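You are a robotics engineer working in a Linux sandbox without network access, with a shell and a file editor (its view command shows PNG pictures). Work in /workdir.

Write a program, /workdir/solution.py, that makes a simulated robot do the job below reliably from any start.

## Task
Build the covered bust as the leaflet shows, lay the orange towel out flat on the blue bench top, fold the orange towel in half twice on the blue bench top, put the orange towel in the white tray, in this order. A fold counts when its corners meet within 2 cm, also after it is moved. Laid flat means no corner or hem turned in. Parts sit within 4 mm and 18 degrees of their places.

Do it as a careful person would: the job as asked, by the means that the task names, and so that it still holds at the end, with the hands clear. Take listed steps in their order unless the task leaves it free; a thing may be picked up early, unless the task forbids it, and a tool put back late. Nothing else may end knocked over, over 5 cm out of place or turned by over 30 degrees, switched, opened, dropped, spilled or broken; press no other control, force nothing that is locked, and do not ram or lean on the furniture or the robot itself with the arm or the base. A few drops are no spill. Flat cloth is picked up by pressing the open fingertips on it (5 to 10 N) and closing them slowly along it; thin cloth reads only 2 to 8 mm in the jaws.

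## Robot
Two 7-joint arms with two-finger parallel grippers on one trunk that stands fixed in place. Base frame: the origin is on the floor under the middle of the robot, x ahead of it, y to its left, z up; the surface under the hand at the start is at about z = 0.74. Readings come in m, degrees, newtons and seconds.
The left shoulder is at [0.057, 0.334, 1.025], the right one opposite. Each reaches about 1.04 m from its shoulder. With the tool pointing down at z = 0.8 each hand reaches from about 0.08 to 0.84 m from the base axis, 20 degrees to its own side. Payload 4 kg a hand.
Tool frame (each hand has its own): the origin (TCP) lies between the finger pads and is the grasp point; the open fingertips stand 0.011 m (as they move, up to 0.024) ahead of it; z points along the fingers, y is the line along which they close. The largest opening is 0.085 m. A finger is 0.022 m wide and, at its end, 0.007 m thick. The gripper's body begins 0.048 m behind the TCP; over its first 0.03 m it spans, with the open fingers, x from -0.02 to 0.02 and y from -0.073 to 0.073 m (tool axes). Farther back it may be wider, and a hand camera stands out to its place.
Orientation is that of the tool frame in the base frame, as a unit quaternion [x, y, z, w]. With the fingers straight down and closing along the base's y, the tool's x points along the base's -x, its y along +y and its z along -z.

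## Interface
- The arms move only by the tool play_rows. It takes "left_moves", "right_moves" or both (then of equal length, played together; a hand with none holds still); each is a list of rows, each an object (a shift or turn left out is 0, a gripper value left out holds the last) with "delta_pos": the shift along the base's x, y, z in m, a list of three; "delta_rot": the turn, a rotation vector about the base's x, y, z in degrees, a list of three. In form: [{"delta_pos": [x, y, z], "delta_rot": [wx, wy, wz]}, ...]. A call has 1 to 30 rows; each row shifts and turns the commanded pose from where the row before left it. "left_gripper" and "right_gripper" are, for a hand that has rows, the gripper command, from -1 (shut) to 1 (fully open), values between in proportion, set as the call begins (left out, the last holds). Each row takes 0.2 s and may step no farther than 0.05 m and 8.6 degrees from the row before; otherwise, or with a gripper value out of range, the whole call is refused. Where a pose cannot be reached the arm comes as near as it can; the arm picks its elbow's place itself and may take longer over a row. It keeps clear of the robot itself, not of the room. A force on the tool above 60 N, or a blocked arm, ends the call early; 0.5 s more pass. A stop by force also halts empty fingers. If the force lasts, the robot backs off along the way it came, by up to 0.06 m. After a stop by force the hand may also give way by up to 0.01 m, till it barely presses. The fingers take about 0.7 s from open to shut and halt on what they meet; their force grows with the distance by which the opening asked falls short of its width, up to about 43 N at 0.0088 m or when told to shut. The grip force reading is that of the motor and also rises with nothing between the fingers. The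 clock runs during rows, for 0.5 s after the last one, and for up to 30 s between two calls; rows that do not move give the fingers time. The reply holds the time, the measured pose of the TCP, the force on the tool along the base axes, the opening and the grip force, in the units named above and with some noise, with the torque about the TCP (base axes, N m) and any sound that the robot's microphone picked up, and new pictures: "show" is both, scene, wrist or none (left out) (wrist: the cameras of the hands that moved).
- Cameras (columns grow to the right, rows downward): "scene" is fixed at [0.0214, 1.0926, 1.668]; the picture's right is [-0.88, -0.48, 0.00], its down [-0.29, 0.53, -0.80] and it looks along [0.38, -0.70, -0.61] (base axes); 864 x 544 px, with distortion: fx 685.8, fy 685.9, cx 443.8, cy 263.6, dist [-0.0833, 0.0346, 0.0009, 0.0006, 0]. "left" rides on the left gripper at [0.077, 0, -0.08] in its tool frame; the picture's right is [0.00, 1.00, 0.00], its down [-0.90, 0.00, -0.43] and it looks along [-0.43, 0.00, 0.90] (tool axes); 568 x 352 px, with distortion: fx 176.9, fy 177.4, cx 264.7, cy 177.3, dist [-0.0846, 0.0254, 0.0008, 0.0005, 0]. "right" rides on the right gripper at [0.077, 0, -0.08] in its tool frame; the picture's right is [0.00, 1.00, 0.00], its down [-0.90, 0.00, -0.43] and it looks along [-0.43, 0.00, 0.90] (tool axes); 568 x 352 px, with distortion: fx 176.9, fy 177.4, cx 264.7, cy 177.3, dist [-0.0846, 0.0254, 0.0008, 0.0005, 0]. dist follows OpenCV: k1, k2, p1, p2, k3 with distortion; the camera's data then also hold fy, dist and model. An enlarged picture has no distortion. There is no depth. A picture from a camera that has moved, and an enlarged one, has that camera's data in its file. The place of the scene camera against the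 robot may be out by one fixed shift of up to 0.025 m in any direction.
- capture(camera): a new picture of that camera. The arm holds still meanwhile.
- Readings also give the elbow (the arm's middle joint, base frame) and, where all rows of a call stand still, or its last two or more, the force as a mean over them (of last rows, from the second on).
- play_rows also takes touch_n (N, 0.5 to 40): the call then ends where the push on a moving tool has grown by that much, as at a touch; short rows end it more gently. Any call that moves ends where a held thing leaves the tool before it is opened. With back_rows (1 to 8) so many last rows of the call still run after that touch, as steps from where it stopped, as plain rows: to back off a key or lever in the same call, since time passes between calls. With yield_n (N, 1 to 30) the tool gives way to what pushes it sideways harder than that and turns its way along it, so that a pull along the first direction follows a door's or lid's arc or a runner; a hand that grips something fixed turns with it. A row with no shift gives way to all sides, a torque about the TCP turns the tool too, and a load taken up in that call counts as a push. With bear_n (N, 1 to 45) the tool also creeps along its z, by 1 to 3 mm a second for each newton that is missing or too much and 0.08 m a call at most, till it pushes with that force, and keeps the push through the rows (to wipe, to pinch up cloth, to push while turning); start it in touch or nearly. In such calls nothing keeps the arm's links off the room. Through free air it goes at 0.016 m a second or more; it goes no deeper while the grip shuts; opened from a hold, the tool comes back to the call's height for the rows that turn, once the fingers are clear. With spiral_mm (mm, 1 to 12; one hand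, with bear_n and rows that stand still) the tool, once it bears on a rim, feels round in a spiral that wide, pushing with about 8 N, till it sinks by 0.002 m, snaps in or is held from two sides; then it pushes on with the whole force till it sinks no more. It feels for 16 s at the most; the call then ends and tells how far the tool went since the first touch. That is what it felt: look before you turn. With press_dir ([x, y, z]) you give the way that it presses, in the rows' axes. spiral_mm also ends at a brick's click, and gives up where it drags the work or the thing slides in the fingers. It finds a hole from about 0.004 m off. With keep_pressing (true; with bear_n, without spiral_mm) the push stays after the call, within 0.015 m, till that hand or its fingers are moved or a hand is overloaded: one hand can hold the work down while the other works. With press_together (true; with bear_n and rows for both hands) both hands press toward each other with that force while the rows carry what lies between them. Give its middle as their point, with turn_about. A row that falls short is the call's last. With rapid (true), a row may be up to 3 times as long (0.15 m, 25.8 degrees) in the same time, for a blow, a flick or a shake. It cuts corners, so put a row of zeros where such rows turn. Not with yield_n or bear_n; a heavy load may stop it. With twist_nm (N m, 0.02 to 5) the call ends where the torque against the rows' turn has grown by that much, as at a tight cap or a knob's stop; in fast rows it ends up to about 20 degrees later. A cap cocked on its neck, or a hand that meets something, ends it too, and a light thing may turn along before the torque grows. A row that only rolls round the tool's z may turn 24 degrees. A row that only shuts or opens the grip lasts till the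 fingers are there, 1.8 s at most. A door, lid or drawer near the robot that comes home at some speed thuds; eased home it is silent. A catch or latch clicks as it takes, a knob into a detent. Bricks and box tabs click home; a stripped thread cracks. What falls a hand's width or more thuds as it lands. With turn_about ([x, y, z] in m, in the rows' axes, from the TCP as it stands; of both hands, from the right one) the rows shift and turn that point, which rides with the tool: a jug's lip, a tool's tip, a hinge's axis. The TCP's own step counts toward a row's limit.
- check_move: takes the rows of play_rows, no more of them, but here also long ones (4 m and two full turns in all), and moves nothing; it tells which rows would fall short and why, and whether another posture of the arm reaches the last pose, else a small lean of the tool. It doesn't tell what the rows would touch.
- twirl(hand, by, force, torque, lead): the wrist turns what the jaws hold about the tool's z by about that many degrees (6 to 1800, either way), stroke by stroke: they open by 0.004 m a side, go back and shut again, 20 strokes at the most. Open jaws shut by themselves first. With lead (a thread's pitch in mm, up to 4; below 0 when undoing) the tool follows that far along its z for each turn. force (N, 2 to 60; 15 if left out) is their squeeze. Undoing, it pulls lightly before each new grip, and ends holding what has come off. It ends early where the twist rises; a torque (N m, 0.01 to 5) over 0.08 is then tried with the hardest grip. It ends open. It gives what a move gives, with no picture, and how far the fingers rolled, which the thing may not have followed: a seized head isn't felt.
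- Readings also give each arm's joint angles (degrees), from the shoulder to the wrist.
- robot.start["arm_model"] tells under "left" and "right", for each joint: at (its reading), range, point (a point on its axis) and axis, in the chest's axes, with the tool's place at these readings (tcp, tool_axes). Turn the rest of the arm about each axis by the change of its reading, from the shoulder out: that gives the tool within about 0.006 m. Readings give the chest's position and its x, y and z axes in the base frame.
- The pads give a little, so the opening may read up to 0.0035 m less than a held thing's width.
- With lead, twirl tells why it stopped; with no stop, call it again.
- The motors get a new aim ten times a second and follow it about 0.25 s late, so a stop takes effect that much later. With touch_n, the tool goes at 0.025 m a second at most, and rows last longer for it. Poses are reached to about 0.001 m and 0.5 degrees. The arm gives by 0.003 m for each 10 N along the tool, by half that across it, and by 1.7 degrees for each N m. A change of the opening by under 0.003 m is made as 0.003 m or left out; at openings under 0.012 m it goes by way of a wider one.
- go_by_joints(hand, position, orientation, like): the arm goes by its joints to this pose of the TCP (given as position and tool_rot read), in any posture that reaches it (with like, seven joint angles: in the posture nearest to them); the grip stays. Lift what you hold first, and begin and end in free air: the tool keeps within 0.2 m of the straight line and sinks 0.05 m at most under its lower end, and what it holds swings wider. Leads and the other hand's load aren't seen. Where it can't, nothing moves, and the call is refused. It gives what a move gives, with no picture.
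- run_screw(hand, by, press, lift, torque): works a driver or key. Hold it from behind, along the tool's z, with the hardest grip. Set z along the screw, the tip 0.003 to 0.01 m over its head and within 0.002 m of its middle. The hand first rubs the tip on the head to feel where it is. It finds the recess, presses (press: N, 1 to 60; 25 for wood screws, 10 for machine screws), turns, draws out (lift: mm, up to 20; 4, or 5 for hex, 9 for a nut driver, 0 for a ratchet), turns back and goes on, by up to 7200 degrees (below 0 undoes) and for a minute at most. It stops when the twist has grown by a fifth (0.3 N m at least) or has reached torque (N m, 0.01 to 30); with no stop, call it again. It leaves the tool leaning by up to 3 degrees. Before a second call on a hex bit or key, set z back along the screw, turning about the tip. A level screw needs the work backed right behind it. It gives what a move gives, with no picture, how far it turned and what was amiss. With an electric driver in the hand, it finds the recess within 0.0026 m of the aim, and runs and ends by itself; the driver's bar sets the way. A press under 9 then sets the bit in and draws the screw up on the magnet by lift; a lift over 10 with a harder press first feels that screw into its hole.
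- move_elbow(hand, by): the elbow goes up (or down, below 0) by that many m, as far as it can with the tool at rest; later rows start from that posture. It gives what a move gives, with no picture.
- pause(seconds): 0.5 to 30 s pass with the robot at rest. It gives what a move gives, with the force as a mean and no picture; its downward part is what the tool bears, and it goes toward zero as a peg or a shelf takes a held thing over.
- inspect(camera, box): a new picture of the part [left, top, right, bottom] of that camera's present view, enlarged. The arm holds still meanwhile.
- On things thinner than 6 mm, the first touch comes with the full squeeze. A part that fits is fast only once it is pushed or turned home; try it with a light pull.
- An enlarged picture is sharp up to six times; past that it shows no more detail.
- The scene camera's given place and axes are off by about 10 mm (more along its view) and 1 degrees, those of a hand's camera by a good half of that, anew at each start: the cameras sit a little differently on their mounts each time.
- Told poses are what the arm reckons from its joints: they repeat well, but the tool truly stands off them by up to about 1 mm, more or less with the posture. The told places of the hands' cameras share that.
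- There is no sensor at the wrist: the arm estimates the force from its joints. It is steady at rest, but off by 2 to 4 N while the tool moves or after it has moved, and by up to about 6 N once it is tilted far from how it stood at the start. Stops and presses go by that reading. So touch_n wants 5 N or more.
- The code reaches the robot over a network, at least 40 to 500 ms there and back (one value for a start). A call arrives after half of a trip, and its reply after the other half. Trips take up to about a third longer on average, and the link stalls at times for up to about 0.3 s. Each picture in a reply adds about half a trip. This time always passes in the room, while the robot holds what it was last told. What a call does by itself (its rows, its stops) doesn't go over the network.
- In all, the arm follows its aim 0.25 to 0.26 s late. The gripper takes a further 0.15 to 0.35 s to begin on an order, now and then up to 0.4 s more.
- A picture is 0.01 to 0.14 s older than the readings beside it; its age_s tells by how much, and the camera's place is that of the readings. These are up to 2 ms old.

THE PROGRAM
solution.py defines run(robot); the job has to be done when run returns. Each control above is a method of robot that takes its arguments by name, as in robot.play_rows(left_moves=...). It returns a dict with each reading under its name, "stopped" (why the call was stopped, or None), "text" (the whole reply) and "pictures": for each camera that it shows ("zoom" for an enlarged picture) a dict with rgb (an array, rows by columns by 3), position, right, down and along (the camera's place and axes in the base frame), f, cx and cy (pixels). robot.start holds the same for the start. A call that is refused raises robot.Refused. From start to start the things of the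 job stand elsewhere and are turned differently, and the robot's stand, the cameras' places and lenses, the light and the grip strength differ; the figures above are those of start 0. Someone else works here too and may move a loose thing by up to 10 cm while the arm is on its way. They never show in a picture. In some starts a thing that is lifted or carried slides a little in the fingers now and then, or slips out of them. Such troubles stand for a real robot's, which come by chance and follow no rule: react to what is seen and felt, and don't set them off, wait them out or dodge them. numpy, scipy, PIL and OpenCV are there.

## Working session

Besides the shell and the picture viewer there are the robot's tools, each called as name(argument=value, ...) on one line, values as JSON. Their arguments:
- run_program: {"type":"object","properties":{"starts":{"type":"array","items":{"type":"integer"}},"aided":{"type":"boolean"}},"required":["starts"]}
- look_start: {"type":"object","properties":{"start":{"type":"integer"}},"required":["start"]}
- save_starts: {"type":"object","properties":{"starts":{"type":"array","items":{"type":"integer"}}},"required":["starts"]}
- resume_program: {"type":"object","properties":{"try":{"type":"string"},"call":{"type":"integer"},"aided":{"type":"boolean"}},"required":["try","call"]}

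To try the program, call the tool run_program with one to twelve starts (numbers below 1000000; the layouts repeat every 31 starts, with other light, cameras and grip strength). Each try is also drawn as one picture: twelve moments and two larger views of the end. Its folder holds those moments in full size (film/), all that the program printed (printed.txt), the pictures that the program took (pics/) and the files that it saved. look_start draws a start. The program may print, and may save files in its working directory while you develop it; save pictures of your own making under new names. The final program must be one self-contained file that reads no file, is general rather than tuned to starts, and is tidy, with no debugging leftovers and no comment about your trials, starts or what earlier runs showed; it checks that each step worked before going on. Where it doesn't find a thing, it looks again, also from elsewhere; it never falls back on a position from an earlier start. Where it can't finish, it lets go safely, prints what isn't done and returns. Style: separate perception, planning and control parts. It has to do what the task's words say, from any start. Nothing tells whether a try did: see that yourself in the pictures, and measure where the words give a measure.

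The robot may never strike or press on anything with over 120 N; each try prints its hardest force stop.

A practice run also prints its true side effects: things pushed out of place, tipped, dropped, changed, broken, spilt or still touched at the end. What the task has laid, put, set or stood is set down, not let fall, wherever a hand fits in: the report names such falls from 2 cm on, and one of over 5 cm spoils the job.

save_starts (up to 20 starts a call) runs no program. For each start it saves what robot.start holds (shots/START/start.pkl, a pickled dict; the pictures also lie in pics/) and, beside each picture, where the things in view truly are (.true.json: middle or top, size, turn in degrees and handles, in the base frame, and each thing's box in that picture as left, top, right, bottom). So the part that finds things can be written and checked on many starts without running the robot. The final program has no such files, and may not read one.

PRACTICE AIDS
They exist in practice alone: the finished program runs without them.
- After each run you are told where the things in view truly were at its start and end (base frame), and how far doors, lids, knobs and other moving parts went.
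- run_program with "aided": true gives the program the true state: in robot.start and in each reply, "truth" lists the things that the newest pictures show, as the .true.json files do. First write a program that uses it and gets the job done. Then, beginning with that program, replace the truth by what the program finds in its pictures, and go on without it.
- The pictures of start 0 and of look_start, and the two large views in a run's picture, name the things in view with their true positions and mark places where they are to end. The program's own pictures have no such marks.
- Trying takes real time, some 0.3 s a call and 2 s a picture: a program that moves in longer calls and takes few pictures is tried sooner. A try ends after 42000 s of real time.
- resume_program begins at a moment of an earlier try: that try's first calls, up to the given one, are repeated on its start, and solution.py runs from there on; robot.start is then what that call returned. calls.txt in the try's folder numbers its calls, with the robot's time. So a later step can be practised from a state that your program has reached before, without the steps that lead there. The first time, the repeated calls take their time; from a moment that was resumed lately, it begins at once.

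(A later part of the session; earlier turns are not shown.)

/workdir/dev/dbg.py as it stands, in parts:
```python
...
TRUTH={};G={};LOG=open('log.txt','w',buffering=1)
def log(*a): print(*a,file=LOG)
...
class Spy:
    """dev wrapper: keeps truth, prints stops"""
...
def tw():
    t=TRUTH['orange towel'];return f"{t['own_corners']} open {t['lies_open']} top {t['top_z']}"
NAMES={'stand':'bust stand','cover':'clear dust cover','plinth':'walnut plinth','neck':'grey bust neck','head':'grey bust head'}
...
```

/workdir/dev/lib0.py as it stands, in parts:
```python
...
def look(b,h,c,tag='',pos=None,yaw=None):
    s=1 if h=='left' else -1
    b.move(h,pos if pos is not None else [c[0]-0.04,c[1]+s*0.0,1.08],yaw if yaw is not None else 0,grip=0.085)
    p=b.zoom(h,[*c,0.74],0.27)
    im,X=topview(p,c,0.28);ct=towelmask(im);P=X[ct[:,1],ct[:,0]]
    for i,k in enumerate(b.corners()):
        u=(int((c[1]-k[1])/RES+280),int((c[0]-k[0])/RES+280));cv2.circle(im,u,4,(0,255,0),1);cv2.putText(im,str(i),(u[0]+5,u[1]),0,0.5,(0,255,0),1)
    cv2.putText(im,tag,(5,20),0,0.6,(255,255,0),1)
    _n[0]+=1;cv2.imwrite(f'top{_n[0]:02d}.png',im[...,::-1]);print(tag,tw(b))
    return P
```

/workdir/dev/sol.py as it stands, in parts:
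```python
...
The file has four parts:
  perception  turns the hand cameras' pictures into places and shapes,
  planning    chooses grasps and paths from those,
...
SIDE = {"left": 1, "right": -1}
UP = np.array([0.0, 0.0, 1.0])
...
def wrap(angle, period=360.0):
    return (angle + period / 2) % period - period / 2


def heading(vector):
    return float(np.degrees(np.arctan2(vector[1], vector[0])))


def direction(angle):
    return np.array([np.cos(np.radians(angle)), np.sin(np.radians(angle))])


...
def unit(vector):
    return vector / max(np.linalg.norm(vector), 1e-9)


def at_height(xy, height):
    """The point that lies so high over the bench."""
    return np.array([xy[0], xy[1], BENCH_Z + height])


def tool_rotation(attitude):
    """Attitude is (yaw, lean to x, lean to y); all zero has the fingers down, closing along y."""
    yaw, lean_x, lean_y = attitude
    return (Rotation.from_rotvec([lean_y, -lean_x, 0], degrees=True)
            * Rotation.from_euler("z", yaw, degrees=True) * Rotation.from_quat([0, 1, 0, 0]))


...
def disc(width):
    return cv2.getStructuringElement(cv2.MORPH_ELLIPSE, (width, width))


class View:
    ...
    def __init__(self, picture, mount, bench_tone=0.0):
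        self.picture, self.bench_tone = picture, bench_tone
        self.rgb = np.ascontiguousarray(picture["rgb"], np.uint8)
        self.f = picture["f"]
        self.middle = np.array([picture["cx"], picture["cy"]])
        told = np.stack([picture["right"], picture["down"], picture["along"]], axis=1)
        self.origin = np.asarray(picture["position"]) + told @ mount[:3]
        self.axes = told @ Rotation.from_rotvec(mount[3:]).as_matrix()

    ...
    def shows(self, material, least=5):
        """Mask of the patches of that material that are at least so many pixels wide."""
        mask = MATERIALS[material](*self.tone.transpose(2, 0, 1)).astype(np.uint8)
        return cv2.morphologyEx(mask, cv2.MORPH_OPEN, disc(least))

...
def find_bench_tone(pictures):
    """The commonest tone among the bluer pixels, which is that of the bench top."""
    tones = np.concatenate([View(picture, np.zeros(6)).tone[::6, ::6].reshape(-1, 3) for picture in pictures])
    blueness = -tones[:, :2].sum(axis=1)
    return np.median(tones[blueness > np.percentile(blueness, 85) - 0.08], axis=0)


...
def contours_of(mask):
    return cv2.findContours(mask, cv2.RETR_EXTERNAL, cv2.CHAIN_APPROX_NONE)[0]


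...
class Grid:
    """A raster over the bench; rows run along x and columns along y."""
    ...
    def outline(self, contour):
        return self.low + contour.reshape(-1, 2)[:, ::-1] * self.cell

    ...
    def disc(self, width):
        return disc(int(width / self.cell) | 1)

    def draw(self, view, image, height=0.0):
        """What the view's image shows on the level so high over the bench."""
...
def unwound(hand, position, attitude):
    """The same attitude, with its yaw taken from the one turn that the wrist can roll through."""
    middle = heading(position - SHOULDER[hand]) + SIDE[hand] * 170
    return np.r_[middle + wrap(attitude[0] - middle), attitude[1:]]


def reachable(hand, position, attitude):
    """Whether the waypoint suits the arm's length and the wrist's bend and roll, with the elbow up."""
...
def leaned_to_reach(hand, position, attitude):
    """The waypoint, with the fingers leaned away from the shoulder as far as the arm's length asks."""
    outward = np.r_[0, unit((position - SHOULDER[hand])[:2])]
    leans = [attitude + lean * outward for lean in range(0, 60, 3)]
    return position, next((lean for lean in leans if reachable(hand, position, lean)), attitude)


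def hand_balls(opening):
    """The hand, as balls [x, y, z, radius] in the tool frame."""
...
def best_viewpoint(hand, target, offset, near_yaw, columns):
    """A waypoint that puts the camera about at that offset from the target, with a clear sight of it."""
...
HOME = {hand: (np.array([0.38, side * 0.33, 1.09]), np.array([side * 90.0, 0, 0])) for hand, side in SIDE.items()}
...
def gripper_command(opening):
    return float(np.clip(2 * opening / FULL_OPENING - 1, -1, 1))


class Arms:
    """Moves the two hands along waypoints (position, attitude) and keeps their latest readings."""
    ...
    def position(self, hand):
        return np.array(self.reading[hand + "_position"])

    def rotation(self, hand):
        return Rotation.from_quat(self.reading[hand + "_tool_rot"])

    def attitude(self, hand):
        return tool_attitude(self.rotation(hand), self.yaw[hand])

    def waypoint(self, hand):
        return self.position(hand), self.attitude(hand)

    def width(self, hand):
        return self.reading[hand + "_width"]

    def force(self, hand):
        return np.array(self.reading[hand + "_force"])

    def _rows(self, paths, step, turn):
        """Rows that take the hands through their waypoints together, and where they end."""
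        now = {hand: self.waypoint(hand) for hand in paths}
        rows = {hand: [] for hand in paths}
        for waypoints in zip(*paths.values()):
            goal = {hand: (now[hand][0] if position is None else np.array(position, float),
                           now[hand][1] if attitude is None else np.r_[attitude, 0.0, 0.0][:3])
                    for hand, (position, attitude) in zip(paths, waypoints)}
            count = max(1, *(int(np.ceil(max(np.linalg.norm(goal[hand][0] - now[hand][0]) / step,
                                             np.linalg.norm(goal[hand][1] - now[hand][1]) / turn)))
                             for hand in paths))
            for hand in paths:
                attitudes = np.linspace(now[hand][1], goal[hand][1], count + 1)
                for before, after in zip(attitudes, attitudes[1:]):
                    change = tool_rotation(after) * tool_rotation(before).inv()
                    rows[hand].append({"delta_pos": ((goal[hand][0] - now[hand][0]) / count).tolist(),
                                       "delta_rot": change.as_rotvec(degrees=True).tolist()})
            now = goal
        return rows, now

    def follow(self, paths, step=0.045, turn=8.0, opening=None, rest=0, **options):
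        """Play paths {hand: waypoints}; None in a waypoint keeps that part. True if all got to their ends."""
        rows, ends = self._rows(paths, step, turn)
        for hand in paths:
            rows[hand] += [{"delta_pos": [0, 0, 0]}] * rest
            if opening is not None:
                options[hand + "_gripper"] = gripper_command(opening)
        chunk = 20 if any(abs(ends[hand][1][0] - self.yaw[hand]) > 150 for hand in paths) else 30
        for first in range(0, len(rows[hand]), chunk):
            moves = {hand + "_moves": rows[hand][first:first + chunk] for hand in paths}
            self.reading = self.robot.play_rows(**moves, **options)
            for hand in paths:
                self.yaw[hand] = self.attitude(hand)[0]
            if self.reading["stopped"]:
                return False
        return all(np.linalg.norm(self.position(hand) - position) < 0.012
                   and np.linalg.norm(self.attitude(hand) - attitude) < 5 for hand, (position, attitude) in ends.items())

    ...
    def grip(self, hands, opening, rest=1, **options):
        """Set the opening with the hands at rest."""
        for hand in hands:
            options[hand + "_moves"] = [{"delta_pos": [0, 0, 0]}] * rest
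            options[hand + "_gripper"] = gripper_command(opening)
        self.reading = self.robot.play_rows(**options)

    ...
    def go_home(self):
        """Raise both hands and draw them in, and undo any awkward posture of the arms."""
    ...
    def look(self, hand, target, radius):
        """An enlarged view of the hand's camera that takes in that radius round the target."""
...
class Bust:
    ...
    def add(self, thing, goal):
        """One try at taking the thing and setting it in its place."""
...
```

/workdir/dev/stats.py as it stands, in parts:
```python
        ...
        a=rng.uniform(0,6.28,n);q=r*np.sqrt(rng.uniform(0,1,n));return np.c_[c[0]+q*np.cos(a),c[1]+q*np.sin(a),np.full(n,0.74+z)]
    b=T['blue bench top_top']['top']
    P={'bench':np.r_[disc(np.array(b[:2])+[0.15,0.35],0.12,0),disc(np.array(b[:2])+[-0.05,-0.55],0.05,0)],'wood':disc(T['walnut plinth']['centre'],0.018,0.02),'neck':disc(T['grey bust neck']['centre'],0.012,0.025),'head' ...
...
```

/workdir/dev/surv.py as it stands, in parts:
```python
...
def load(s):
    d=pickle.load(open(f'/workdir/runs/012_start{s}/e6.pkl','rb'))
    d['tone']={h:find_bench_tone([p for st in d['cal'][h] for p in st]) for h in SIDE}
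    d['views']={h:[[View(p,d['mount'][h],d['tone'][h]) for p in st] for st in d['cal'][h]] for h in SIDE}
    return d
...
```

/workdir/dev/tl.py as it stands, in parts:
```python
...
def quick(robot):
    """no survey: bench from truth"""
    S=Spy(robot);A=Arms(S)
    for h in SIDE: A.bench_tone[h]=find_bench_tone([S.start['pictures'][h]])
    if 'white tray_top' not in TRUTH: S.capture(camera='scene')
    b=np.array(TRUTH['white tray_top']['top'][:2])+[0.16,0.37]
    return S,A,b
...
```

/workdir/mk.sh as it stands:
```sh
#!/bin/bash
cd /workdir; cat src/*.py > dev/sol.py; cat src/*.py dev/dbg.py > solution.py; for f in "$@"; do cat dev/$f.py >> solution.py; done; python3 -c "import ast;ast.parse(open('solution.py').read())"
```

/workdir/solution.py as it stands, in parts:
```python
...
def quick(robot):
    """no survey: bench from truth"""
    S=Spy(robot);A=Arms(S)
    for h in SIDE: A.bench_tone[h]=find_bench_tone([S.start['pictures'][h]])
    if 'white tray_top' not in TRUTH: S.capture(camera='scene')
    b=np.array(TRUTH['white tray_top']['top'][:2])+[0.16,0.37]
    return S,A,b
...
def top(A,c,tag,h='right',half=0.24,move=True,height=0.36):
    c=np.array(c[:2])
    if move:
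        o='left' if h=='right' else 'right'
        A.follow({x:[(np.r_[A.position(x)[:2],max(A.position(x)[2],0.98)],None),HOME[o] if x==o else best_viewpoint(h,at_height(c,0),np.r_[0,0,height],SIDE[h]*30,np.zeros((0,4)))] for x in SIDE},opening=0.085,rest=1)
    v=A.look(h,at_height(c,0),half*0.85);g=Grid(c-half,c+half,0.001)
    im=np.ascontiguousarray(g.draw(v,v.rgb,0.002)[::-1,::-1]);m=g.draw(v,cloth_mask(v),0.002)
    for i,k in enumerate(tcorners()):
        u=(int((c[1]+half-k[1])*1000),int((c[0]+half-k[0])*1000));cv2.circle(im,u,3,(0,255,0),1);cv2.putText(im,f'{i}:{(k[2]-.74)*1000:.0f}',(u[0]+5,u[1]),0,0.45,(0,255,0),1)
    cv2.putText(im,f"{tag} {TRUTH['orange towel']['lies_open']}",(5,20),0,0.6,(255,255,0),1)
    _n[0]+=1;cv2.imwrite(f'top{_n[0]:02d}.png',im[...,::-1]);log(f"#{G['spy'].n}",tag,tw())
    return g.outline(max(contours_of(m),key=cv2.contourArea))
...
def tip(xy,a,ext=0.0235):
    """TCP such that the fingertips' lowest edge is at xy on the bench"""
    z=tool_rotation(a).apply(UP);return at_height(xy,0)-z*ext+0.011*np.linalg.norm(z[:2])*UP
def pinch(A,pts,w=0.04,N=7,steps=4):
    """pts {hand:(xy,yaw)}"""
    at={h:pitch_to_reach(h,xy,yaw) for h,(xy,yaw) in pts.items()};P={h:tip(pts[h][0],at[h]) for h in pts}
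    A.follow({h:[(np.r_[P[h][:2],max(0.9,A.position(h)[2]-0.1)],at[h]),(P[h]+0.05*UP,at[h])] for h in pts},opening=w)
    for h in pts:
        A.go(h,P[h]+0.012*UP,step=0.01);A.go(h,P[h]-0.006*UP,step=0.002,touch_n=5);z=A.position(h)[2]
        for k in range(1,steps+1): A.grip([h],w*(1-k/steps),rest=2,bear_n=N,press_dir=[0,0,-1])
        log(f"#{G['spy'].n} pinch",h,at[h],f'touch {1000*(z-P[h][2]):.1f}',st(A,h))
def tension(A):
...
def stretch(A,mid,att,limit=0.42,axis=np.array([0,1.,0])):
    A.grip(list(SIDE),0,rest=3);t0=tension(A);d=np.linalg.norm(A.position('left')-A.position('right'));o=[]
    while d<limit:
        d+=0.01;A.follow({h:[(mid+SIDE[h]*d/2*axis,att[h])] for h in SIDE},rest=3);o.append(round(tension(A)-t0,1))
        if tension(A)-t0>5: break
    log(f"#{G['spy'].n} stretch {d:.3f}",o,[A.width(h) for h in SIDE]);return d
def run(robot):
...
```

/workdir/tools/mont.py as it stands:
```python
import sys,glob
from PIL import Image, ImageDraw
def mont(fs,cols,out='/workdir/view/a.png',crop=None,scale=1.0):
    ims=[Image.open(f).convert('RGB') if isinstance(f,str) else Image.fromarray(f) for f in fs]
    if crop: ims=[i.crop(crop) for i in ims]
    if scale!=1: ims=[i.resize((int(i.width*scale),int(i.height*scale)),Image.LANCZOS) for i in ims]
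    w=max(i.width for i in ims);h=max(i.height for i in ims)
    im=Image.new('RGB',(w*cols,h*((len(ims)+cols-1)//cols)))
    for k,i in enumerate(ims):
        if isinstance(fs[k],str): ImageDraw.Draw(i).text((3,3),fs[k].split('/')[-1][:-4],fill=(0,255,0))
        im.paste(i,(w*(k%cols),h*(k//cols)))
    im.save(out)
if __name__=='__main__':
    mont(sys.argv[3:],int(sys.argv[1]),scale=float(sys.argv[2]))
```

View /workdir/view/a.png

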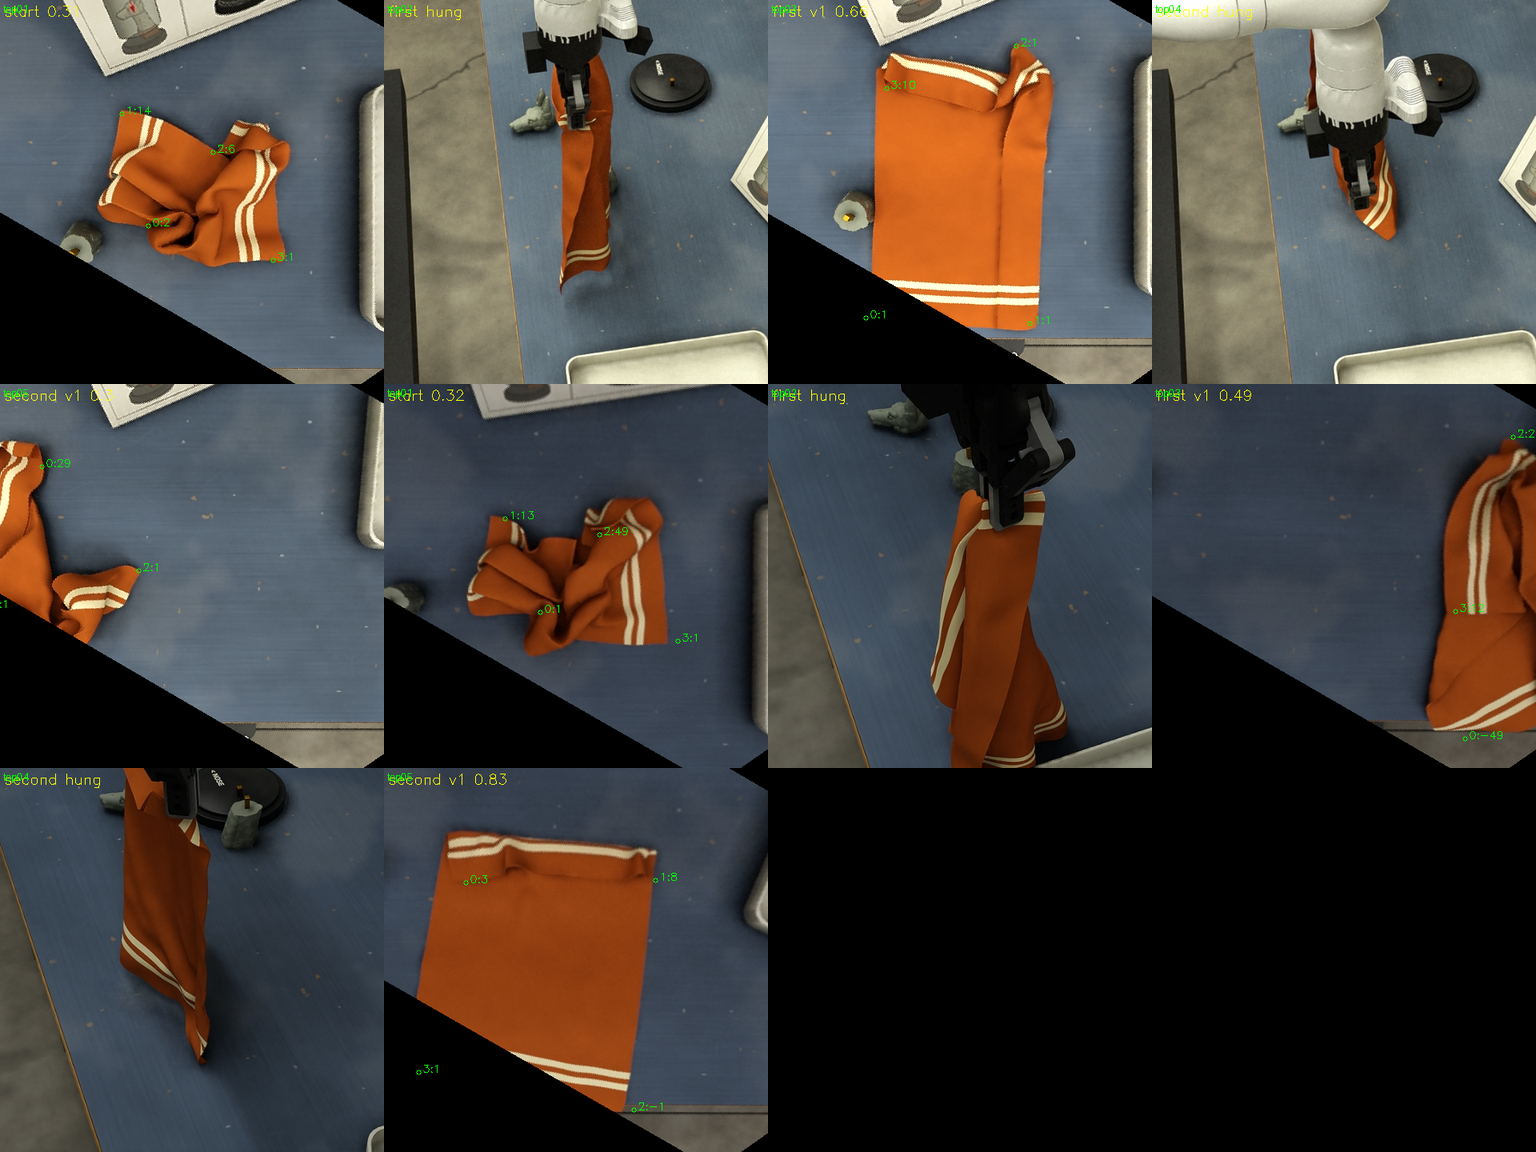

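```bash
cd /workdir
cat > dev/c2.py <<'EOF'
def chk(A,paths):
    rows,_=A._rows(paths,0.1,30)
    try: t=A.robot.check_move(**{h+'_moves':r for h,r in rows.items()})['text']
    except A.robot.Refused as e: return 'R',str(e)
    return ('.' if t.count('every row is in reach')>=1 and 'short' not in t else 'x'),t
def run(robot):
    S,A,b=quick(robot);A.go_home();shown=set()
    def test(tag,fn):
        paths={h:[] for h in SIDE}
        for h in SIDE:
            w=fn(h);w=[leaned_to_reach(h,p,unwound(h,p,np.array(a,float))) for p,a in w]
            paths[h]=[(np.r_[w[0][0][:2],0.95],w[0][1])]+w
        r,t=chk(A,paths)
        if r not in shown or len(shown)<5 and r=='x': shown.add(r if r not in shown else len(shown));log('TEXT',tag,t)
        return r
    for edge,yc in((0.32,-0.16),(0.47,-0.16),(0.32,0),(0.47,0),(0.40,-0.08)):
        log('== edge',edge,'yc',yc)
        for near in SIDE:
            for span,x0 in((0.13,0.025),(0.28,0.025)):
              for way in(1,-1):
                o=''
                for pn,pf in((0,0),(15,0),(30,0),(45,0),(30,-15)):
                    def fn(h):
                        x=edge+x0+(0 if h==near else span);a=[0,pn,0] if h==near else [180,pf,0]
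                        return [(np.array([x,yc+way*y,z]),a) for y,z in((0.12,0.765),(0,0.88),(-0.12,0.77))]
                    o+=test(f'y {near} {span} {pn} {pf}',fn)
                log('fold y near',near,'span',span,'way',way,o)
        o=''
        for d in(0.10,0.13,0.16):
            for lean in(0,10,20):
                o+=test(f'x {d} {lean}',lambda h:[(np.array([edge+x,yc+SIDE[h]*d/2,z]),[SIDE[h]*270,0,-SIDE[h]*lean]) for x,z in((0.04,0.765),(0.16,0.88),(0.29,0.77))])
            o+=' '
        log('fold x',o)
EOF
./mk.sh tl c2
```

```text
(no output)
```

run_program(starts=[1], aided=true)

```text
start 1: the program ran to its end; ended at 34 s after 248 calls; force stops 0; side effects: none; picture: runs/020_start1/film.png
truly, at the start (base frame, m): walnut plinth middle [0.424, 0.153, 0.761], turned -116.0 degrees; grey bust neck middle [0.521, 0.388, 0.772], turned -122.0 degrees; grey bust head middle [0.532, 0.096, 0.773], turned 123.0 degrees; clear dust cover middle [0.708, 0.323, 0.825], turned -138.0 degrees; orange towel middle [0.571, -0.214, 0.759], its own corners [[0.532, -0.182, 0.741], [0.63, -0.111, 0.754], [0.62, -0.21, 0.769], [0.516, -0.348, 0.741]], 30% lying open; blue bench top top [0.72, -0.15, 0.74], turned -90.0 degrees; white tray top [0.56, -0.52, 0.744], turned -90.0 degrees; bust stand middle [0.665, 0.14, 0.757], turned -90.0 degrees; white tray middle [0.56, -0.52, 0.755], turned -90.0 degrees; leaflet middle [0.876, -0.218, 0.873], turned -78.0 degrees
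truly, at the end (base frame, m): walnut plinth middle [0.424, 0.153, 0.761], turned -116.0 degrees; grey bust neck middle [0.521, 0.388, 0.772], turned -122.0 degrees; grey bust head middle [0.532, 0.096, 0.773], turned 123.0 degrees; clear dust cover middle [0.708, 0.323, 0.825], turned -138.0 degrees; orange towel middle [0.571, -0.214, 0.759], its own corners [[0.532, -0.182, 0.741], [0.63, -0.111, 0.754], [0.62, -0.21, 0.769], [0.516, -0.348, 0.741]], 30% lying open; blue bench top top [0.72, -0.15, 0.74], turned -90.0 degrees; white tray top [0.56, -0.52, 0.744], turned -90.0 degrees; white tray middle [0.56, -0.52, 0.755], turned -90.0 degrees
```

```bash
cd /workdir && cut -c1-700 runs/020_start1/log.txt
```

```text
== edge 0.32 yc -0.16
TEXT y left 0.13 0 0 every row is in reach
TEXT y left 0.13 45 0 left hand would fall short: row 10 (row 10: the arm would meet the other arm; short by 0.025 m and 0.0 degrees; no clear posture reaches the last pose from here; it does with the tool turned by [-11.0, 0.0, -11.0] degrees about the base axes)
fold y near left span 0.13 way 1 ...x.
TEXT y left 0.13 0 0 left hand would fall short: row 7 (row 7: the arm would meet the other arm; short by 0.034 m and 5.0 degrees; another posture of the arm reaches the last pose)
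TEXT y left 0.13 30 0 left hand would fall short: row 7, 8 (row 7: the arm would meet the other arm; short by 0.015 m and 2.0 degrees; another posture of the arm reaches the last pose)
TEXT y left 0.13 45 0 left hand would fall short: row 7 (row 7: the arm would meet the other arm; short by 0.013 m and 2.0 degrees; another posture of the arm reaches the last pose)
right hand would fall short: row 8 (row 8: the arm would meet the other arm; short by 0.025 m and 0.0 degrees; another posture of the arm reaches the last pose)
fold y near left span 0.13 way -1 x.xxx
fold y near left span 0.28 way 1 ...xx
fold y near left span 0.28 way -1 xxxxx
fold y near right span 0.13 way 1 .xxxx
fold y near right span 0.13 way -1 xxxxx
fold y near right span 0.28 way 1 .xxxx
fold y near right span 0.28 way -1 xxxxx
fold x x.. ... ... 
== edge 0.47 yc -0.16
fold y near left span 0.13 way 1 x...x
fold y near left span 0.13 way -1 xx..x
fold y near left span 0.28 way 1 xxxxx
fold y near left span 0.28 way -1 xxxxx
fold y near right span 0.13 way 1 ...xx
fold y near right span 0.13 way -1 xxxxx
fold y near right span 0.28 way 1 xxxxx
fold y near right span 0.28 way -1 ...x.
fold x ... ... ... 
== edge 0.32 yc 0
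fold y near left span 0.13 way 1 ...x.
fold y near left span 0.13 way -1 ...x.
fold y near left span 0.28 way 1 xxxxx
fold y near left span 0.28 way -1 ...x.
fold y near right span 0.13 way 1 ...x.
fold y near right span 0.13 way -1 ...x.
fold y near right span 0.28 way 1 ...x.
fold y near right span 0.28 way -1 xxxxx
fold x ... ... ... 
== edge 0.47 yc 0
fold y near left span 0.13 way 1 xxxxx
fold y near left span 0.13 way -1 x....
fold y near left span 0.28 way 1 xxxx.
fold y near left span 0.28 way -1 xxxxx
fold y near right span 0.13 way 1 .....
fold y near right span 0.13 way -1 xxxxx
fold y near right span 0.28 way 1 xxxxx
fold y near right span 0.28 way -1 xxxx.
fold x x.. ... ... 
== edge 0.4 yc -0.08
fold y near left span 0.13 way 1 .....
fold y near left span 0.13 way -1 x....
fold y near left span 0.28 way 1 xxxxx
fold y near left span 0.28 way -1 xx..x
fold y near right span 0.13 way 1 ...x.
fold y near right span 0.13 way -1 xxxxx
fold y near right span 0.28 way 1 xxxxx
fold y near right span 0.28 way -1 ...x.
fold x ... ... ... 
```

```bash
cd /workdir
ls runs/019_start12/pics; python3 -c "
from PIL import Image;import glob
for f in sorted(glob.glob('runs/019_start12/pics/*.png')): print(f[-16:],Image.open(f).size)"; cat shots/3/pics/000_right.true.json | python3 -c "
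import json,sys
for t in json.load(sys.stdin) if 1 else []:
    if 'towel' in str(t): print(t)" | cut -c1-900
```

```text
000_left.json
000_left.png
000_right.json
000_right.png
000_scene.json
000_scene.png
007_zoom.json
007_zoom.png
060_zoom.json
060_zoom.png
070_zoom.json
070_zoom.png
098_zoom.json
098_zoom.png
108_zoom.json
108_zoom.png
ics/000_left.png (568, 352)
cs/000_right.png (568, 352)
cs/000_scene.png (864, 544)
ics/007_zoom.png (568, 351)
ics/060_zoom.png (864, 544)
ics/070_zoom.png (568, 351)
ics/098_zoom.png (864, 544)
ics/108_zoom.png (568, 351)
```

```bash
cd /workdir && cat > dev/tl.py <<'EOF'
_n=[0]
NOCOL=np.zeros((0,4))
def tcorners(): return np.array(TRUTH['orange towel']['own_corners'])
def quick(robot):
    """no survey: bench from truth"""
    S=Spy(robot);A=Arms(S)
    for h in SIDE: A.bench_tone[h]=find_bench_tone([S.start['pictures'][h]])
    S.capture(camera='scene')
    b=np.array(TRUTH['blue bench top_top']['top'][:2])
    return S,A,b
def cloth_mask(v):
    o=v.shows('orange',3)|v.shows('wood')
    o=cv2.morphologyEx(o,cv2.MORPH_CLOSE,disc(15))
    return cv2.fillPoly(np.zeros_like(o),[max(contours_of(o),key=cv2.contourArea)],1)
def save(im,tag):
    im=np.ascontiguousarray(im);cv2.putText(im,tag,(5,34),0,0.6,(255,255,0),1)
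    _n[0]+=1;cv2.imwrite(f'top{_n[0]:02d}.png',im[...,::-1])
def top(A,c,tag,h='right',half=0.21):
    c=np.array(c[:2]);o='left' if h=='right' else 'right'
    goal=best_viewpoint(h,at_height(c,0),np.r_[0,0,0.42],SIDE[h]*90,NOCOL)
    A.follow({x:[(np.r_[A.position(x)[:2],max(A.position(x)[2],0.95)],None),HOME[o] if x==o else goal] for x in SIDE},opening=0.085,rest=1)
    v=A.look(h,at_height(c,0),half);g=Grid(c-half,c+half,0.001)
    im=np.ascontiguousarray(g.draw(v,v.rgb,0.002)[::-1,::-1]);m=g.draw(v,cloth_mask(v),0.002)
    for i,k in enumerate(tcorners()):
        u=(int((c[1]+half-k[1])*1000),int((c[0]+half-k[0])*1000));cv2.circle(im,u,3,(0,255,0),1);cv2.putText(im,f'{i}:{(k[2]-.74)*1000:.0f}',(u[0]+5,u[1]),0,0.45,(0,255,0),1)
    save(im,f"{tag} {TRUTH['orange towel']['lies_open']}");log(f"#{G['spy'].n} t{A.reading['time_s']:.0f}",tag,tw())
    pickle.dump((v.picture,v.bench_tone,TRUTH['orange towel']),open(f'top{_n[0]:02d}.pkl','wb'))
    return g.outline(max(contours_of(m),key=cv2.contourArea))
def scene(A,tag='',p=None,r=110):
    S=A.robot;p=np.r_[(A.position('left')+A.position('right'))[:2]/2,0.85] if p is None else p;L=S.start['pictures']['scene'];x=p-L['position']
    u=np.array([x@L['right'],x@L['down']])/(x@L['along'])*L['f']+[L['cx'],L['cy']]
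    im=S.inspect(camera='scene',box=[int(max(u[0]-r,0)),int(max(u[1]-r,0)),int(min(u[0]+r,864)),int(min(u[1]+r,544))])['pictures']['zoom']['rgb']
    save(cv2.resize(np.ascontiguousarray(im[:,160:704]),(420,420)),tag)
def wrist(A,h,tag,r=0.05):
    v=A.look(h,A.position(h)+A.rotation(h).apply([0,0,0.02]),r);save(cv2.resize(v.rgb[:,108:460],(420,420)),tag)
def tip(xy,a,height=0.0):
    """TCP such that the fingertips' lowest edge is at xy on the bench"""
    z=tool_rotation(a).apply(UP);return at_height(xy,height)-z*0.0238+0.011*np.linalg.norm(z[:2])*UP
def can_both(A,paths):
    rows,_=A._rows(paths,0.1,30)
    try: return 'short' not in A.robot.check_move(**{h+'_moves':r for h,r in rows.items()})['text']
    except A.robot.Refused as e: log('refused',e);return False
def pinch_ways(h,spot,inward):
    for turn in(90,-90):
        yaw=heading(inward)+turn
        for pitch in range(-40,41,10):
            a=unwound(h,at_height(spot,0),np.r_[yaw,pitch*direction(yaw)]);p=tip(spot,a)
            if reachable(h,p,a) and reachable(h,p+0.05*UP,a): yield abs(pitch)/10,(p,a)
def gap_between(u,v):
    B=hand_balls(0.04);c=[w[0]+tool_rotation(w[1]).apply(B[:,:3]) for w in(u,v)]
    return (np.linalg.norm(c[0][:,None]-c[1],axis=2)-B[:,3]-B[:,3:]).min()
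def lift_path(ends,mid,twist):
    pl,pr=ends['left'][0],ends['right'][0];d=np.linalg.norm(pl-pr);m=(pl+pr)/2;h0=90+wrap(heading(pl-pr)-90);path={h:[] for h in SIDE}
    for s in np.linspace(0,1,5):
        ang=h0+s*(90-h0);c=np.r_[(m+s*(mid-m))[:2],0.86+(mid[2]-0.86)*s]
        for h in SIDE: path[h].append(leaned_to_reach(h,c+SIDE[h]*d/2*np.r_[direction(ang),0],np.r_[ends[h][1][0]+ang-h0+s*twist[h],(1-s)*ends[h][1][1:]]))
    return path
def plan_pair(A,pins,mid):
    """pins: two (spot,inward). Returns {hand:(waypoint,inward)}, twist"""
    opts=[]
    for p,q in(pins,pins[::-1]):
        h0=90+wrap(heading(p[0]-q[0])-90)
        if abs(h0-90)>115: continue
        tws={h:wrap(90-(heading(x[1])+90-h0)+90,180) for h,x in zip(SIDE,(p,q))}
        for (c1,u),(c2,v) in product(pinch_ways('left',*p),pinch_ways('right',*q)):
            g=gap_between(u,v)
            if g<0.012: continue
            ends={'left':u,'right':v};path=lift_path(ends,mid,tws)
            if all(reachable(h,*w) for h in SIDE for w in path[h]) and min(gap_between(*w) for w in zip(*path.values()))>0.012:
                opts.append((c1+c2+abs(h0-90)/30-50*min(g,0.06),ends,path,tws,(p,q)))
    opts.sort(key=lambda o:o[0])
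    for i,(c,ends,path,tws,pq) in enumerate(opts[:25]):
        if can_both(A,{h:[(ends[h][0]+0.14*UP,ends[h][1]),ends[h]]+path[h] for h in SIDE}):
            log('pair option',i,len(opts),[ends[h][1] for h in SIDE],tws);return {h:(ends[h],x[1]) for h,x in zip(SIDE,pq)},tws
    log('NO PAIR',len(opts));return None,None
def pinch(A,pins,w=0.036,N=7,steps=4,onesided=True):
    """pins {hand:(waypoint,inward)}; the waypoint is where the inner finger stays"""
    P={h:pins[h][0][0]-np.r_[pins[h][1],0]*w/2*onesided for h in pins};at={h:pins[h][0][1] for h in pins}
    A.follow({h:[(P[h]+0.14*UP,at[h]),(P[h]+0.04*UP,at[h])] for h in pins},opening=w)
    ok=A.follow({h:[(P[h]+0.006*UP,at[h])] for h in pins},step=0.012)
    A.grip(list(pins),w,rest=5,bear_n=N,press_dir=[0,0,-1]);log('bear',ok,[(round(1000*(A.position(h)-P[h])[2],1),A.force(h)[2]) for h in pins])
    for k in range(1,steps+1):
        o={}
        for h in pins: o[h+'_moves']=[{'delta_pos':(np.r_[pins[h][1],0]*w/2/steps*onesided).tolist()},{'delta_pos':[0,0,0]}];o[h+'_gripper']=gripper_command(w*(1-k/steps))
        A.reading=A.robot.play_rows(**o,bear_n=N,press_dir=[0,0,-1])
    log(f"#{G['spy'].n} pinch",[(1000*(A.position(h)-pins[h][0][0]),A.width(h),A.force(h)[2]) for h in pins])
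def tension(A):
    u=unit(A.position('left')-A.position('right'));return (A.force('right')-A.force('left'))@u
def stretch(A,limit=0.42):
    axis=unit(A.position('left')-A.position('right'));mid=(A.position('left')+A.position('right'))/2
    A.grip(list(SIDE),0,rest=3);t0=tension(A);d=np.linalg.norm(A.position('left')-A.position('right'));o=[]
    while d<limit and min(A.width(h) for h in SIDE)>0.0008:
        d+=0.01;A.follow({h:[(mid+SIDE[h]*d/2*axis,None)] for h in SIDE},rest=2);o.append(round(float(tension(A)-t0),1))
        if tension(A)-t0>5: break
    log(f"#{G['spy'].n} stretch {d:.3f}",o[-5:],[A.width(h) for h in SIDE]);return d
EOF
cat > dev/c3.py <<'EOF'
def sides(O,k,reach=0.04):
    i=np.argmin(np.linalg.norm(O-k,axis=1));ring=[O[(i+s*np.arange(400))%len(O)] for s in(1,-1)]
    return [unit(r[np.argmax(np.linalg.norm(r-O[i],axis=1)>reach)]-O[i]) for r in ring]
def lay(A,pins,edge,yc,tag,brush):
    mid=np.r_[edge+0.08,yc,1.1];pins,tws=plan_pair(A,pins,mid)
    if pins is None: return None
    pinch(A,pins);path=lift_path({h:A.waypoint(h) for h in SIDE},mid,tws)
    log('lift',A.follow(path,step=0.025,turn=6));d=stretch(A)-0.014;yaw={h:A.yaw[h] for h in SIDE}
    wrist(A,'right',tag+' hung')
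    def both(*xz): return {h:[leaned_to_reach(h,np.r_[x,yc+SIDE[h]*d/2,z],np.r_[yaw[h],0,0]) for x,z in xz] for h in SIDE}
    ok=A.follow(both((edge-0.05,1.1),(edge-0.05,0.85),(edge+0.03,0.80),(edge+0.30,0.775)),step=0.025)
    log(f'#{A.robot.n} laid',ok,[A.width(h) for h in SIDE],[A.attitude(h) for h in SIDE])
    wrist(A,'right',tag+' down')
    A.grip(list(SIDE),0.02,rest=3)
    A.follow({h:[(A.position(h)+[brush,SIDE[h]*brush*0.4,-0.004],None),(A.position(h)+[brush,SIDE[h]*brush*0.4,0.05],None)] for h in SIDE},step=0.01)
    return top(A,[edge+0.17,yc],tag+f' b{brush}')
def run(robot):
    S,A,b=quick(robot);A.go_home();edge=b[0]-0.35;yc=np.clip(0,b[1]-0.09,b[1]-0.03)
    var=int(abs(robot.start['left_position'][0])*1e4)%2
    O=top(A,TRUTH['orange towel']['centre'],'start')
    k=tcorners()[3,:2];a=O[np.argmax(O@unit(k-O.mean(0))-0.5*np.linalg.norm(O-k,axis=1))]
    e=sides(O,a,0.06);hem=int(e[1][0]>e[0][0]);u,v=e[hem],e[1-hem];n=unit(v-(v@u)*u)
    near=O[abs((O-a)@n)<0.04];p=near[np.argmax((near-a)@u)]
    p=p-0.015*u;p=min(O[abs((O-p)@u)<0.003],key=lambda q:q@n)
    O=lay(A,[(a+0.013*u+0.03*n,n),(p+0.03*n,n)],edge,yc,'first',0.04*var)
    for rep in range(2):
        if O is None: return
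        A.follow({h:[HOME[h]] for h in SIDE})
        K=tcorners()[:,:2];pins=[]
        for i in np.argsort(K[:,0])[:2]:
            a=O[np.argmax(O@unit(K[i]-O.mean(0))-0.5*np.linalg.norm(O-K[i],axis=1))];e=sides(O,a);log('corner',i,(a-K[i])*1000)
            if rep==0: n=unit(e[0]+e[1]);pins.append((a+0.036*n,n))
            else: e.sort(key=lambda x:x[0]);pins.append((a+0.013*e[0]+0.03*e[1],e[1]))
        O=lay(A,pins,edge,yc,['diag','perp'][rep],0.04*var)
EOF
./mk.sh tl c3
```

```text
(no output)
```

run_program(starts=[0,3,5,12], aided=true)

```text
start 0: the program ran to its end; ended at 62 s after 27 calls; force stops 0; side effects: none; picture: runs/021_start0/film.png
truly, at the start (base frame, m): walnut plinth middle [0.505, 0.332, 0.761], turned -121.0 degrees; grey bust neck middle [0.436, 0.429, 0.772], turned 59.0 degrees; grey bust head middle [0.427, 0.18, 0.773], turned -22.0 degrees; clear dust cover middle [0.668, 0.507, 0.825], turned 28.0 degrees; orange towel middle [0.556, -0.039, 0.758], its own corners [[0.532, 0.002, 0.741], [0.645, 0.035, 0.761], [0.614, -0.051, 0.775], [0.482, -0.156, 0.741]], 30% lying open; blue bench top top [0.72, 0.0, 0.74], turned -90.0 degrees; white tray top [0.56, -0.37, 0.744], turned -90.0 degrees; bust stand middle [0.665, 0.29, 0.757], turned -90.0 degrees; white tray middle [0.56, -0.37, 0.755], turned -90.0 degrees
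truly, at the end (base frame, m): walnut plinth middle [0.505, 0.332, 0.761], turned -121.0 degrees; grey bust neck middle [0.436, 0.429, 0.772], turned 59.0 degrees; grey bust head middle [0.427, 0.18, 0.773], turned -22.0 degrees; clear dust cover middle [0.668, 0.507, 0.825], turned 28.0 degrees; orange towel middle [0.549, -0.021, 0.746], its own corners [[0.335, -0.057, 0.741], [0.406, -0.03, 0.741], [0.629, 0.048, 0.764], [0.695, -0.15, 0.741]], 56% lying open; blue bench top top [0.72, 0.0, 0.74], turned -90.0 degrees; white tray top [0.56, -0.37, 0.744], turned -90.0 degrees; white tray middle [0.56, -0.37, 0.755], turned -90.0 degrees; bust stand middle [0.665, 0.29, 0.757], turned -90.0 degrees

start 3: the program ran to its end; ended at 15 s after 7 calls; force stops 0; side effects: none; picture: runs/021_start3/film.png
truly, at the start (base frame, m): walnut plinth middle [0.504, 0.395, 0.761], turned -114.0 degrees; grey bust neck middle [0.469, 0.294, 0.772], turned 137.0 degrees; grey bust head middle [0.494, 0.187, 0.773], turned 116.0 degrees; clear dust cover middle [0.636, 0.362, 0.825], turned -97.0 degrees; orange towel middle [0.568, -0.152, 0.757], its own corners [[0.524, -0.119, 0.741], [0.623, -0.063, 0.752], [0.652, -0.154, 0.789], [0.509, -0.29, 0.741]], 34% lying open; blue bench top top [0.72, -0.1, 0.74], turned -90.0 degrees; white tray top [0.56, -0.47, 0.744], turned -90.0 degrees; bust stand middle [0.665, 0.19, 0.757], turned -90.0 degrees; white tray middle [0.56, -0.47, 0.755], turned -90.0 degrees; leaflet middle [0.859, -0.215, 0.873], turned -96.0 degrees
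truly, at the end (base frame, m): walnut plinth middle [0.504, 0.395, 0.761], turned -114.0 degrees; grey bust neck middle [0.469, 0.294, 0.772], turned 137.0 degrees; grey bust head middle [0.494, 0.187, 0.773], turned 116.0 degrees; clear dust cover middle [0.636, 0.362, 0.825], turned -97.0 degrees; orange towel middle [0.568, -0.152, 0.757], its own corners [[0.524, -0.119, 0.741], [0.623, -0.063, 0.752], [0.652, -0.154, 0.789], [0.509, -0.29, 0.741]], 34% lying open; blue bench top top [0.72, -0.1, 0.74], turned -90.0 degrees; white tray top [0.56, -0.47, 0.744], turned -90.0 degrees; leaflet middle [0.859, -0.215, 0.873], turned -96.0 degrees; white tray middle [0.56, -0.47, 0.755], turned -90.0 degrees

start 5: the program ran to its end; ended at 17 s after 7 calls; force stops 0; side effects: none; picture: runs/021_start5/film.png
truly, at the start (base frame, m): walnut plinth middle [0.495, 0.329, 0.761], turned -165.0 degrees; grey bust neck middle [0.598, 0.328, 0.772], turned -34.0 degrees; grey bust head middle [0.536, 0.19, 0.773], turned 81.0 degrees; clear dust cover middle [0.644, 0.464, 0.825], turned -102.0 degrees; orange towel middle [0.654, -0.065, 0.758], its own corners [[0.619, -0.019, 0.741], [0.747, 0.034, 0.756], [0.72, -0.073, 0.77], [0.588, -0.175, 0.741]], 32% lying open; blue bench top top [0.77, -0.05, 0.74], turned -90.0 degrees; white tray top [0.61, -0.42, 0.744], turned -90.0 degrees; bust stand middle [0.715, 0.24, 0.757], turned -90.0 degrees; white tray middle [0.61, -0.42, 0.755], turned -90.0 degrees; leaflet middle [0.903, -0.102, 0.873], turned -82.0 degrees
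truly, at the end (base frame, m): walnut plinth middle [0.495, 0.329, 0.761], turned -165.0 degrees; grey bust neck middle [0.598, 0.328, 0.772], turned -34.0 degrees; grey bust head middle [0.536, 0.19, 0.773], turned 81.0 degrees; clear dust cover middle [0.644, 0.464, 0.825], turned -102.0 degrees; orange towel middle [0.654, -0.065, 0.758], its own corners [[0.619, -0.019, 0.741], [0.747, 0.034, 0.756], [0.72, -0.073, 0.77], [0.588, -0.175, 0.741]], 32% lying open; blue bench top top [0.77, -0.05, 0.74], turned -90.0 degrees; white tray top [0.61, -0.42, 0.744], turned -90.0 degrees; leaflet middle [0.903, -0.102, 0.873], turned -82.0 degrees; white tray middle [0.61, -0.42, 0.755], turned -90.0 degrees

start 12: the program ran to its end; ended at 64 s after 25 calls; force stops 0; side effects: none; picture: runs/021_start12/film.png
truly, at the start (base frame, m): walnut plinth middle [0.419, 0.492, 0.761], turned -64.0 degrees; grey bust neck middle [0.528, 0.168, 0.772], turned 89.0 degrees; grey bust head middle [0.481, 0.315, 0.773], turned -29.0 degrees; clear dust cover middle [0.592, 0.48, 0.825], turned -163.0 degrees; orange towel middle [0.557, -0.023, 0.758], its own corners [[0.512, 0.022, 0.741], [0.629, 0.066, 0.753], [0.609, -0.052, 0.789], [0.476, -0.15, 0.741]], 32% lying open; blue bench top top [0.67, 0.0, 0.74], turned -90.0 degrees; white tray top [0.51, -0.37, 0.744], turned -90.0 degrees; bust stand middle [0.615, 0.29, 0.757], turned -90.0 degrees
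truly, at the end (base frame, m): walnut plinth middle [0.419, 0.492, 0.761], turned -64.0 degrees; grey bust neck middle [0.528, 0.168, 0.772], turned 89.0 degrees; grey bust head middle [0.481, 0.315, 0.773], turned -29.0 degrees; clear dust cover middle [0.592, 0.48, 0.825], turned -163.0 degrees; orange towel middle [0.423, -0.099, 0.739], its own corners [[0.275, -0.093, 0.653], [0.308, -0.125, 0.685], [0.612, -0.039, 0.741], [0.452, -0.117, 0.756]], 38% lying open; blue bench top top [0.67, 0.0, 0.74], turned -90.0 degrees; white tray top [0.51, -0.37, 0.744], turned -90.0 degrees; white tray middle [0.51, -0.37, 0.755], turned -90.0 degrees; bust stand middle [0.615, 0.29, 0.757], turned -90.0 degrees
```

```bash
cd /workdir && for s in 0 3 5 12; do echo == $s; cut -c1-260 runs/021_start$s/log.txt; done; python3 tools/mont.py 5 0.72 runs/021_start0/top*.png runs/021_start3/top*.png runs/021_start12/top*.png runs/021_start5/top*.png
```

```text
== 0
#6 t16 start [[0.532, 0.002, 0.741], [0.645, 0.035, 0.761], [0.614, -0.051, 0.775], [0.482, -0.156, 0.741]] open 0.3 top 0.792
pair option 0 9 [array([189.5,  -0. ,  -0. ]), array([-170.5,   29.6,    4.9])] {'left': 4.5060510011022075, 'right': 4.5060510011022075}
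bear True [(np.float64(2.2), np.float64(6.2)), (np.float64(1.2), np.float64(7.2))]
#14 pinch [(array([ 2.2, -2.4,  5. ]), 0.0092, np.float64(7.8)), (array([ 1.3, -1.5,  1.9]), 0.002, np.float64(6.1))]
lift True
#17 stretch 0.168 [11.4] [0.0033, 0.002]
#20 laid True [0.0033, 0.002] [array([270.4,  -0.1,   0.1]), array([-88.9,   0.1,  -0.1])]
#26 t59 first b0.0 [[0.335, -0.057, 0.741], [0.406, -0.03, 0.741], [0.629, 0.048, 0.764], [0.695, -0.15, 0.741]] open 0.56 top 0.773
corner 0 [-5. 18.]
corner 1 [-76.  -9.]
NO PAIR 0
== 3
#6 t14 start [[0.524, -0.119, 0.741], [0.623, -0.063, 0.752], [0.652, -0.154, 0.789], [0.509, -0.29, 0.741]] open 0.34 top 0.793
NO PAIR 1
== 5
#6 t16 start [[0.619, -0.019, 0.741], [0.747, 0.034, 0.756], [0.72, -0.073, 0.77], [0.588, -0.175, 0.741]] open 0.32 top 0.803
NO PAIR 1
== 12
#6 t17 start [[0.512, 0.022, 0.741], [0.629, 0.066, 0.753], [0.609, -0.052, 0.789], [0.476, -0.15, 0.741]] open 0.32 top 0.795
pair option 0 7 [array([182.9,  30. ,   1.5]), array([-177.1,   -0. ,   -0. ])] {'left': 0.7524078557036091, 'right': 0.7524078557036091}
bear True [(np.float64(1.1), np.float64(6.9)), (np.float64(0.9), np.float64(5.3))]
#14 pinch [(array([ 0.9, -2.7,  2.1]), 0.0011, np.float64(8.0)), (array([ 1.7, -0.2,  2.2]), 0.0029, np.float64(7.1))]
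  STOP 37.8 stopped in row 15 (left hand): the held thing left the tool
lift False
#16 stretch 0.161 [] [0.0, 0.0029]
#19 laid True [0.0, 0.0029] [array([134. ,  -0.3,  -0. ]), array([-224.9,    0. ,    0.1])]
#24 t61 first b0.04 [[0.275, -0.093, 0.653], [0.308, -0.125, 0.685], [0.612, -0.039, 0.741], [0.452, -0.117, 0.756]] open 0.38 top 0.771
corner 0 [ 28. -25.]
corner 1 [-5. -1.]
NO PAIR 0
```

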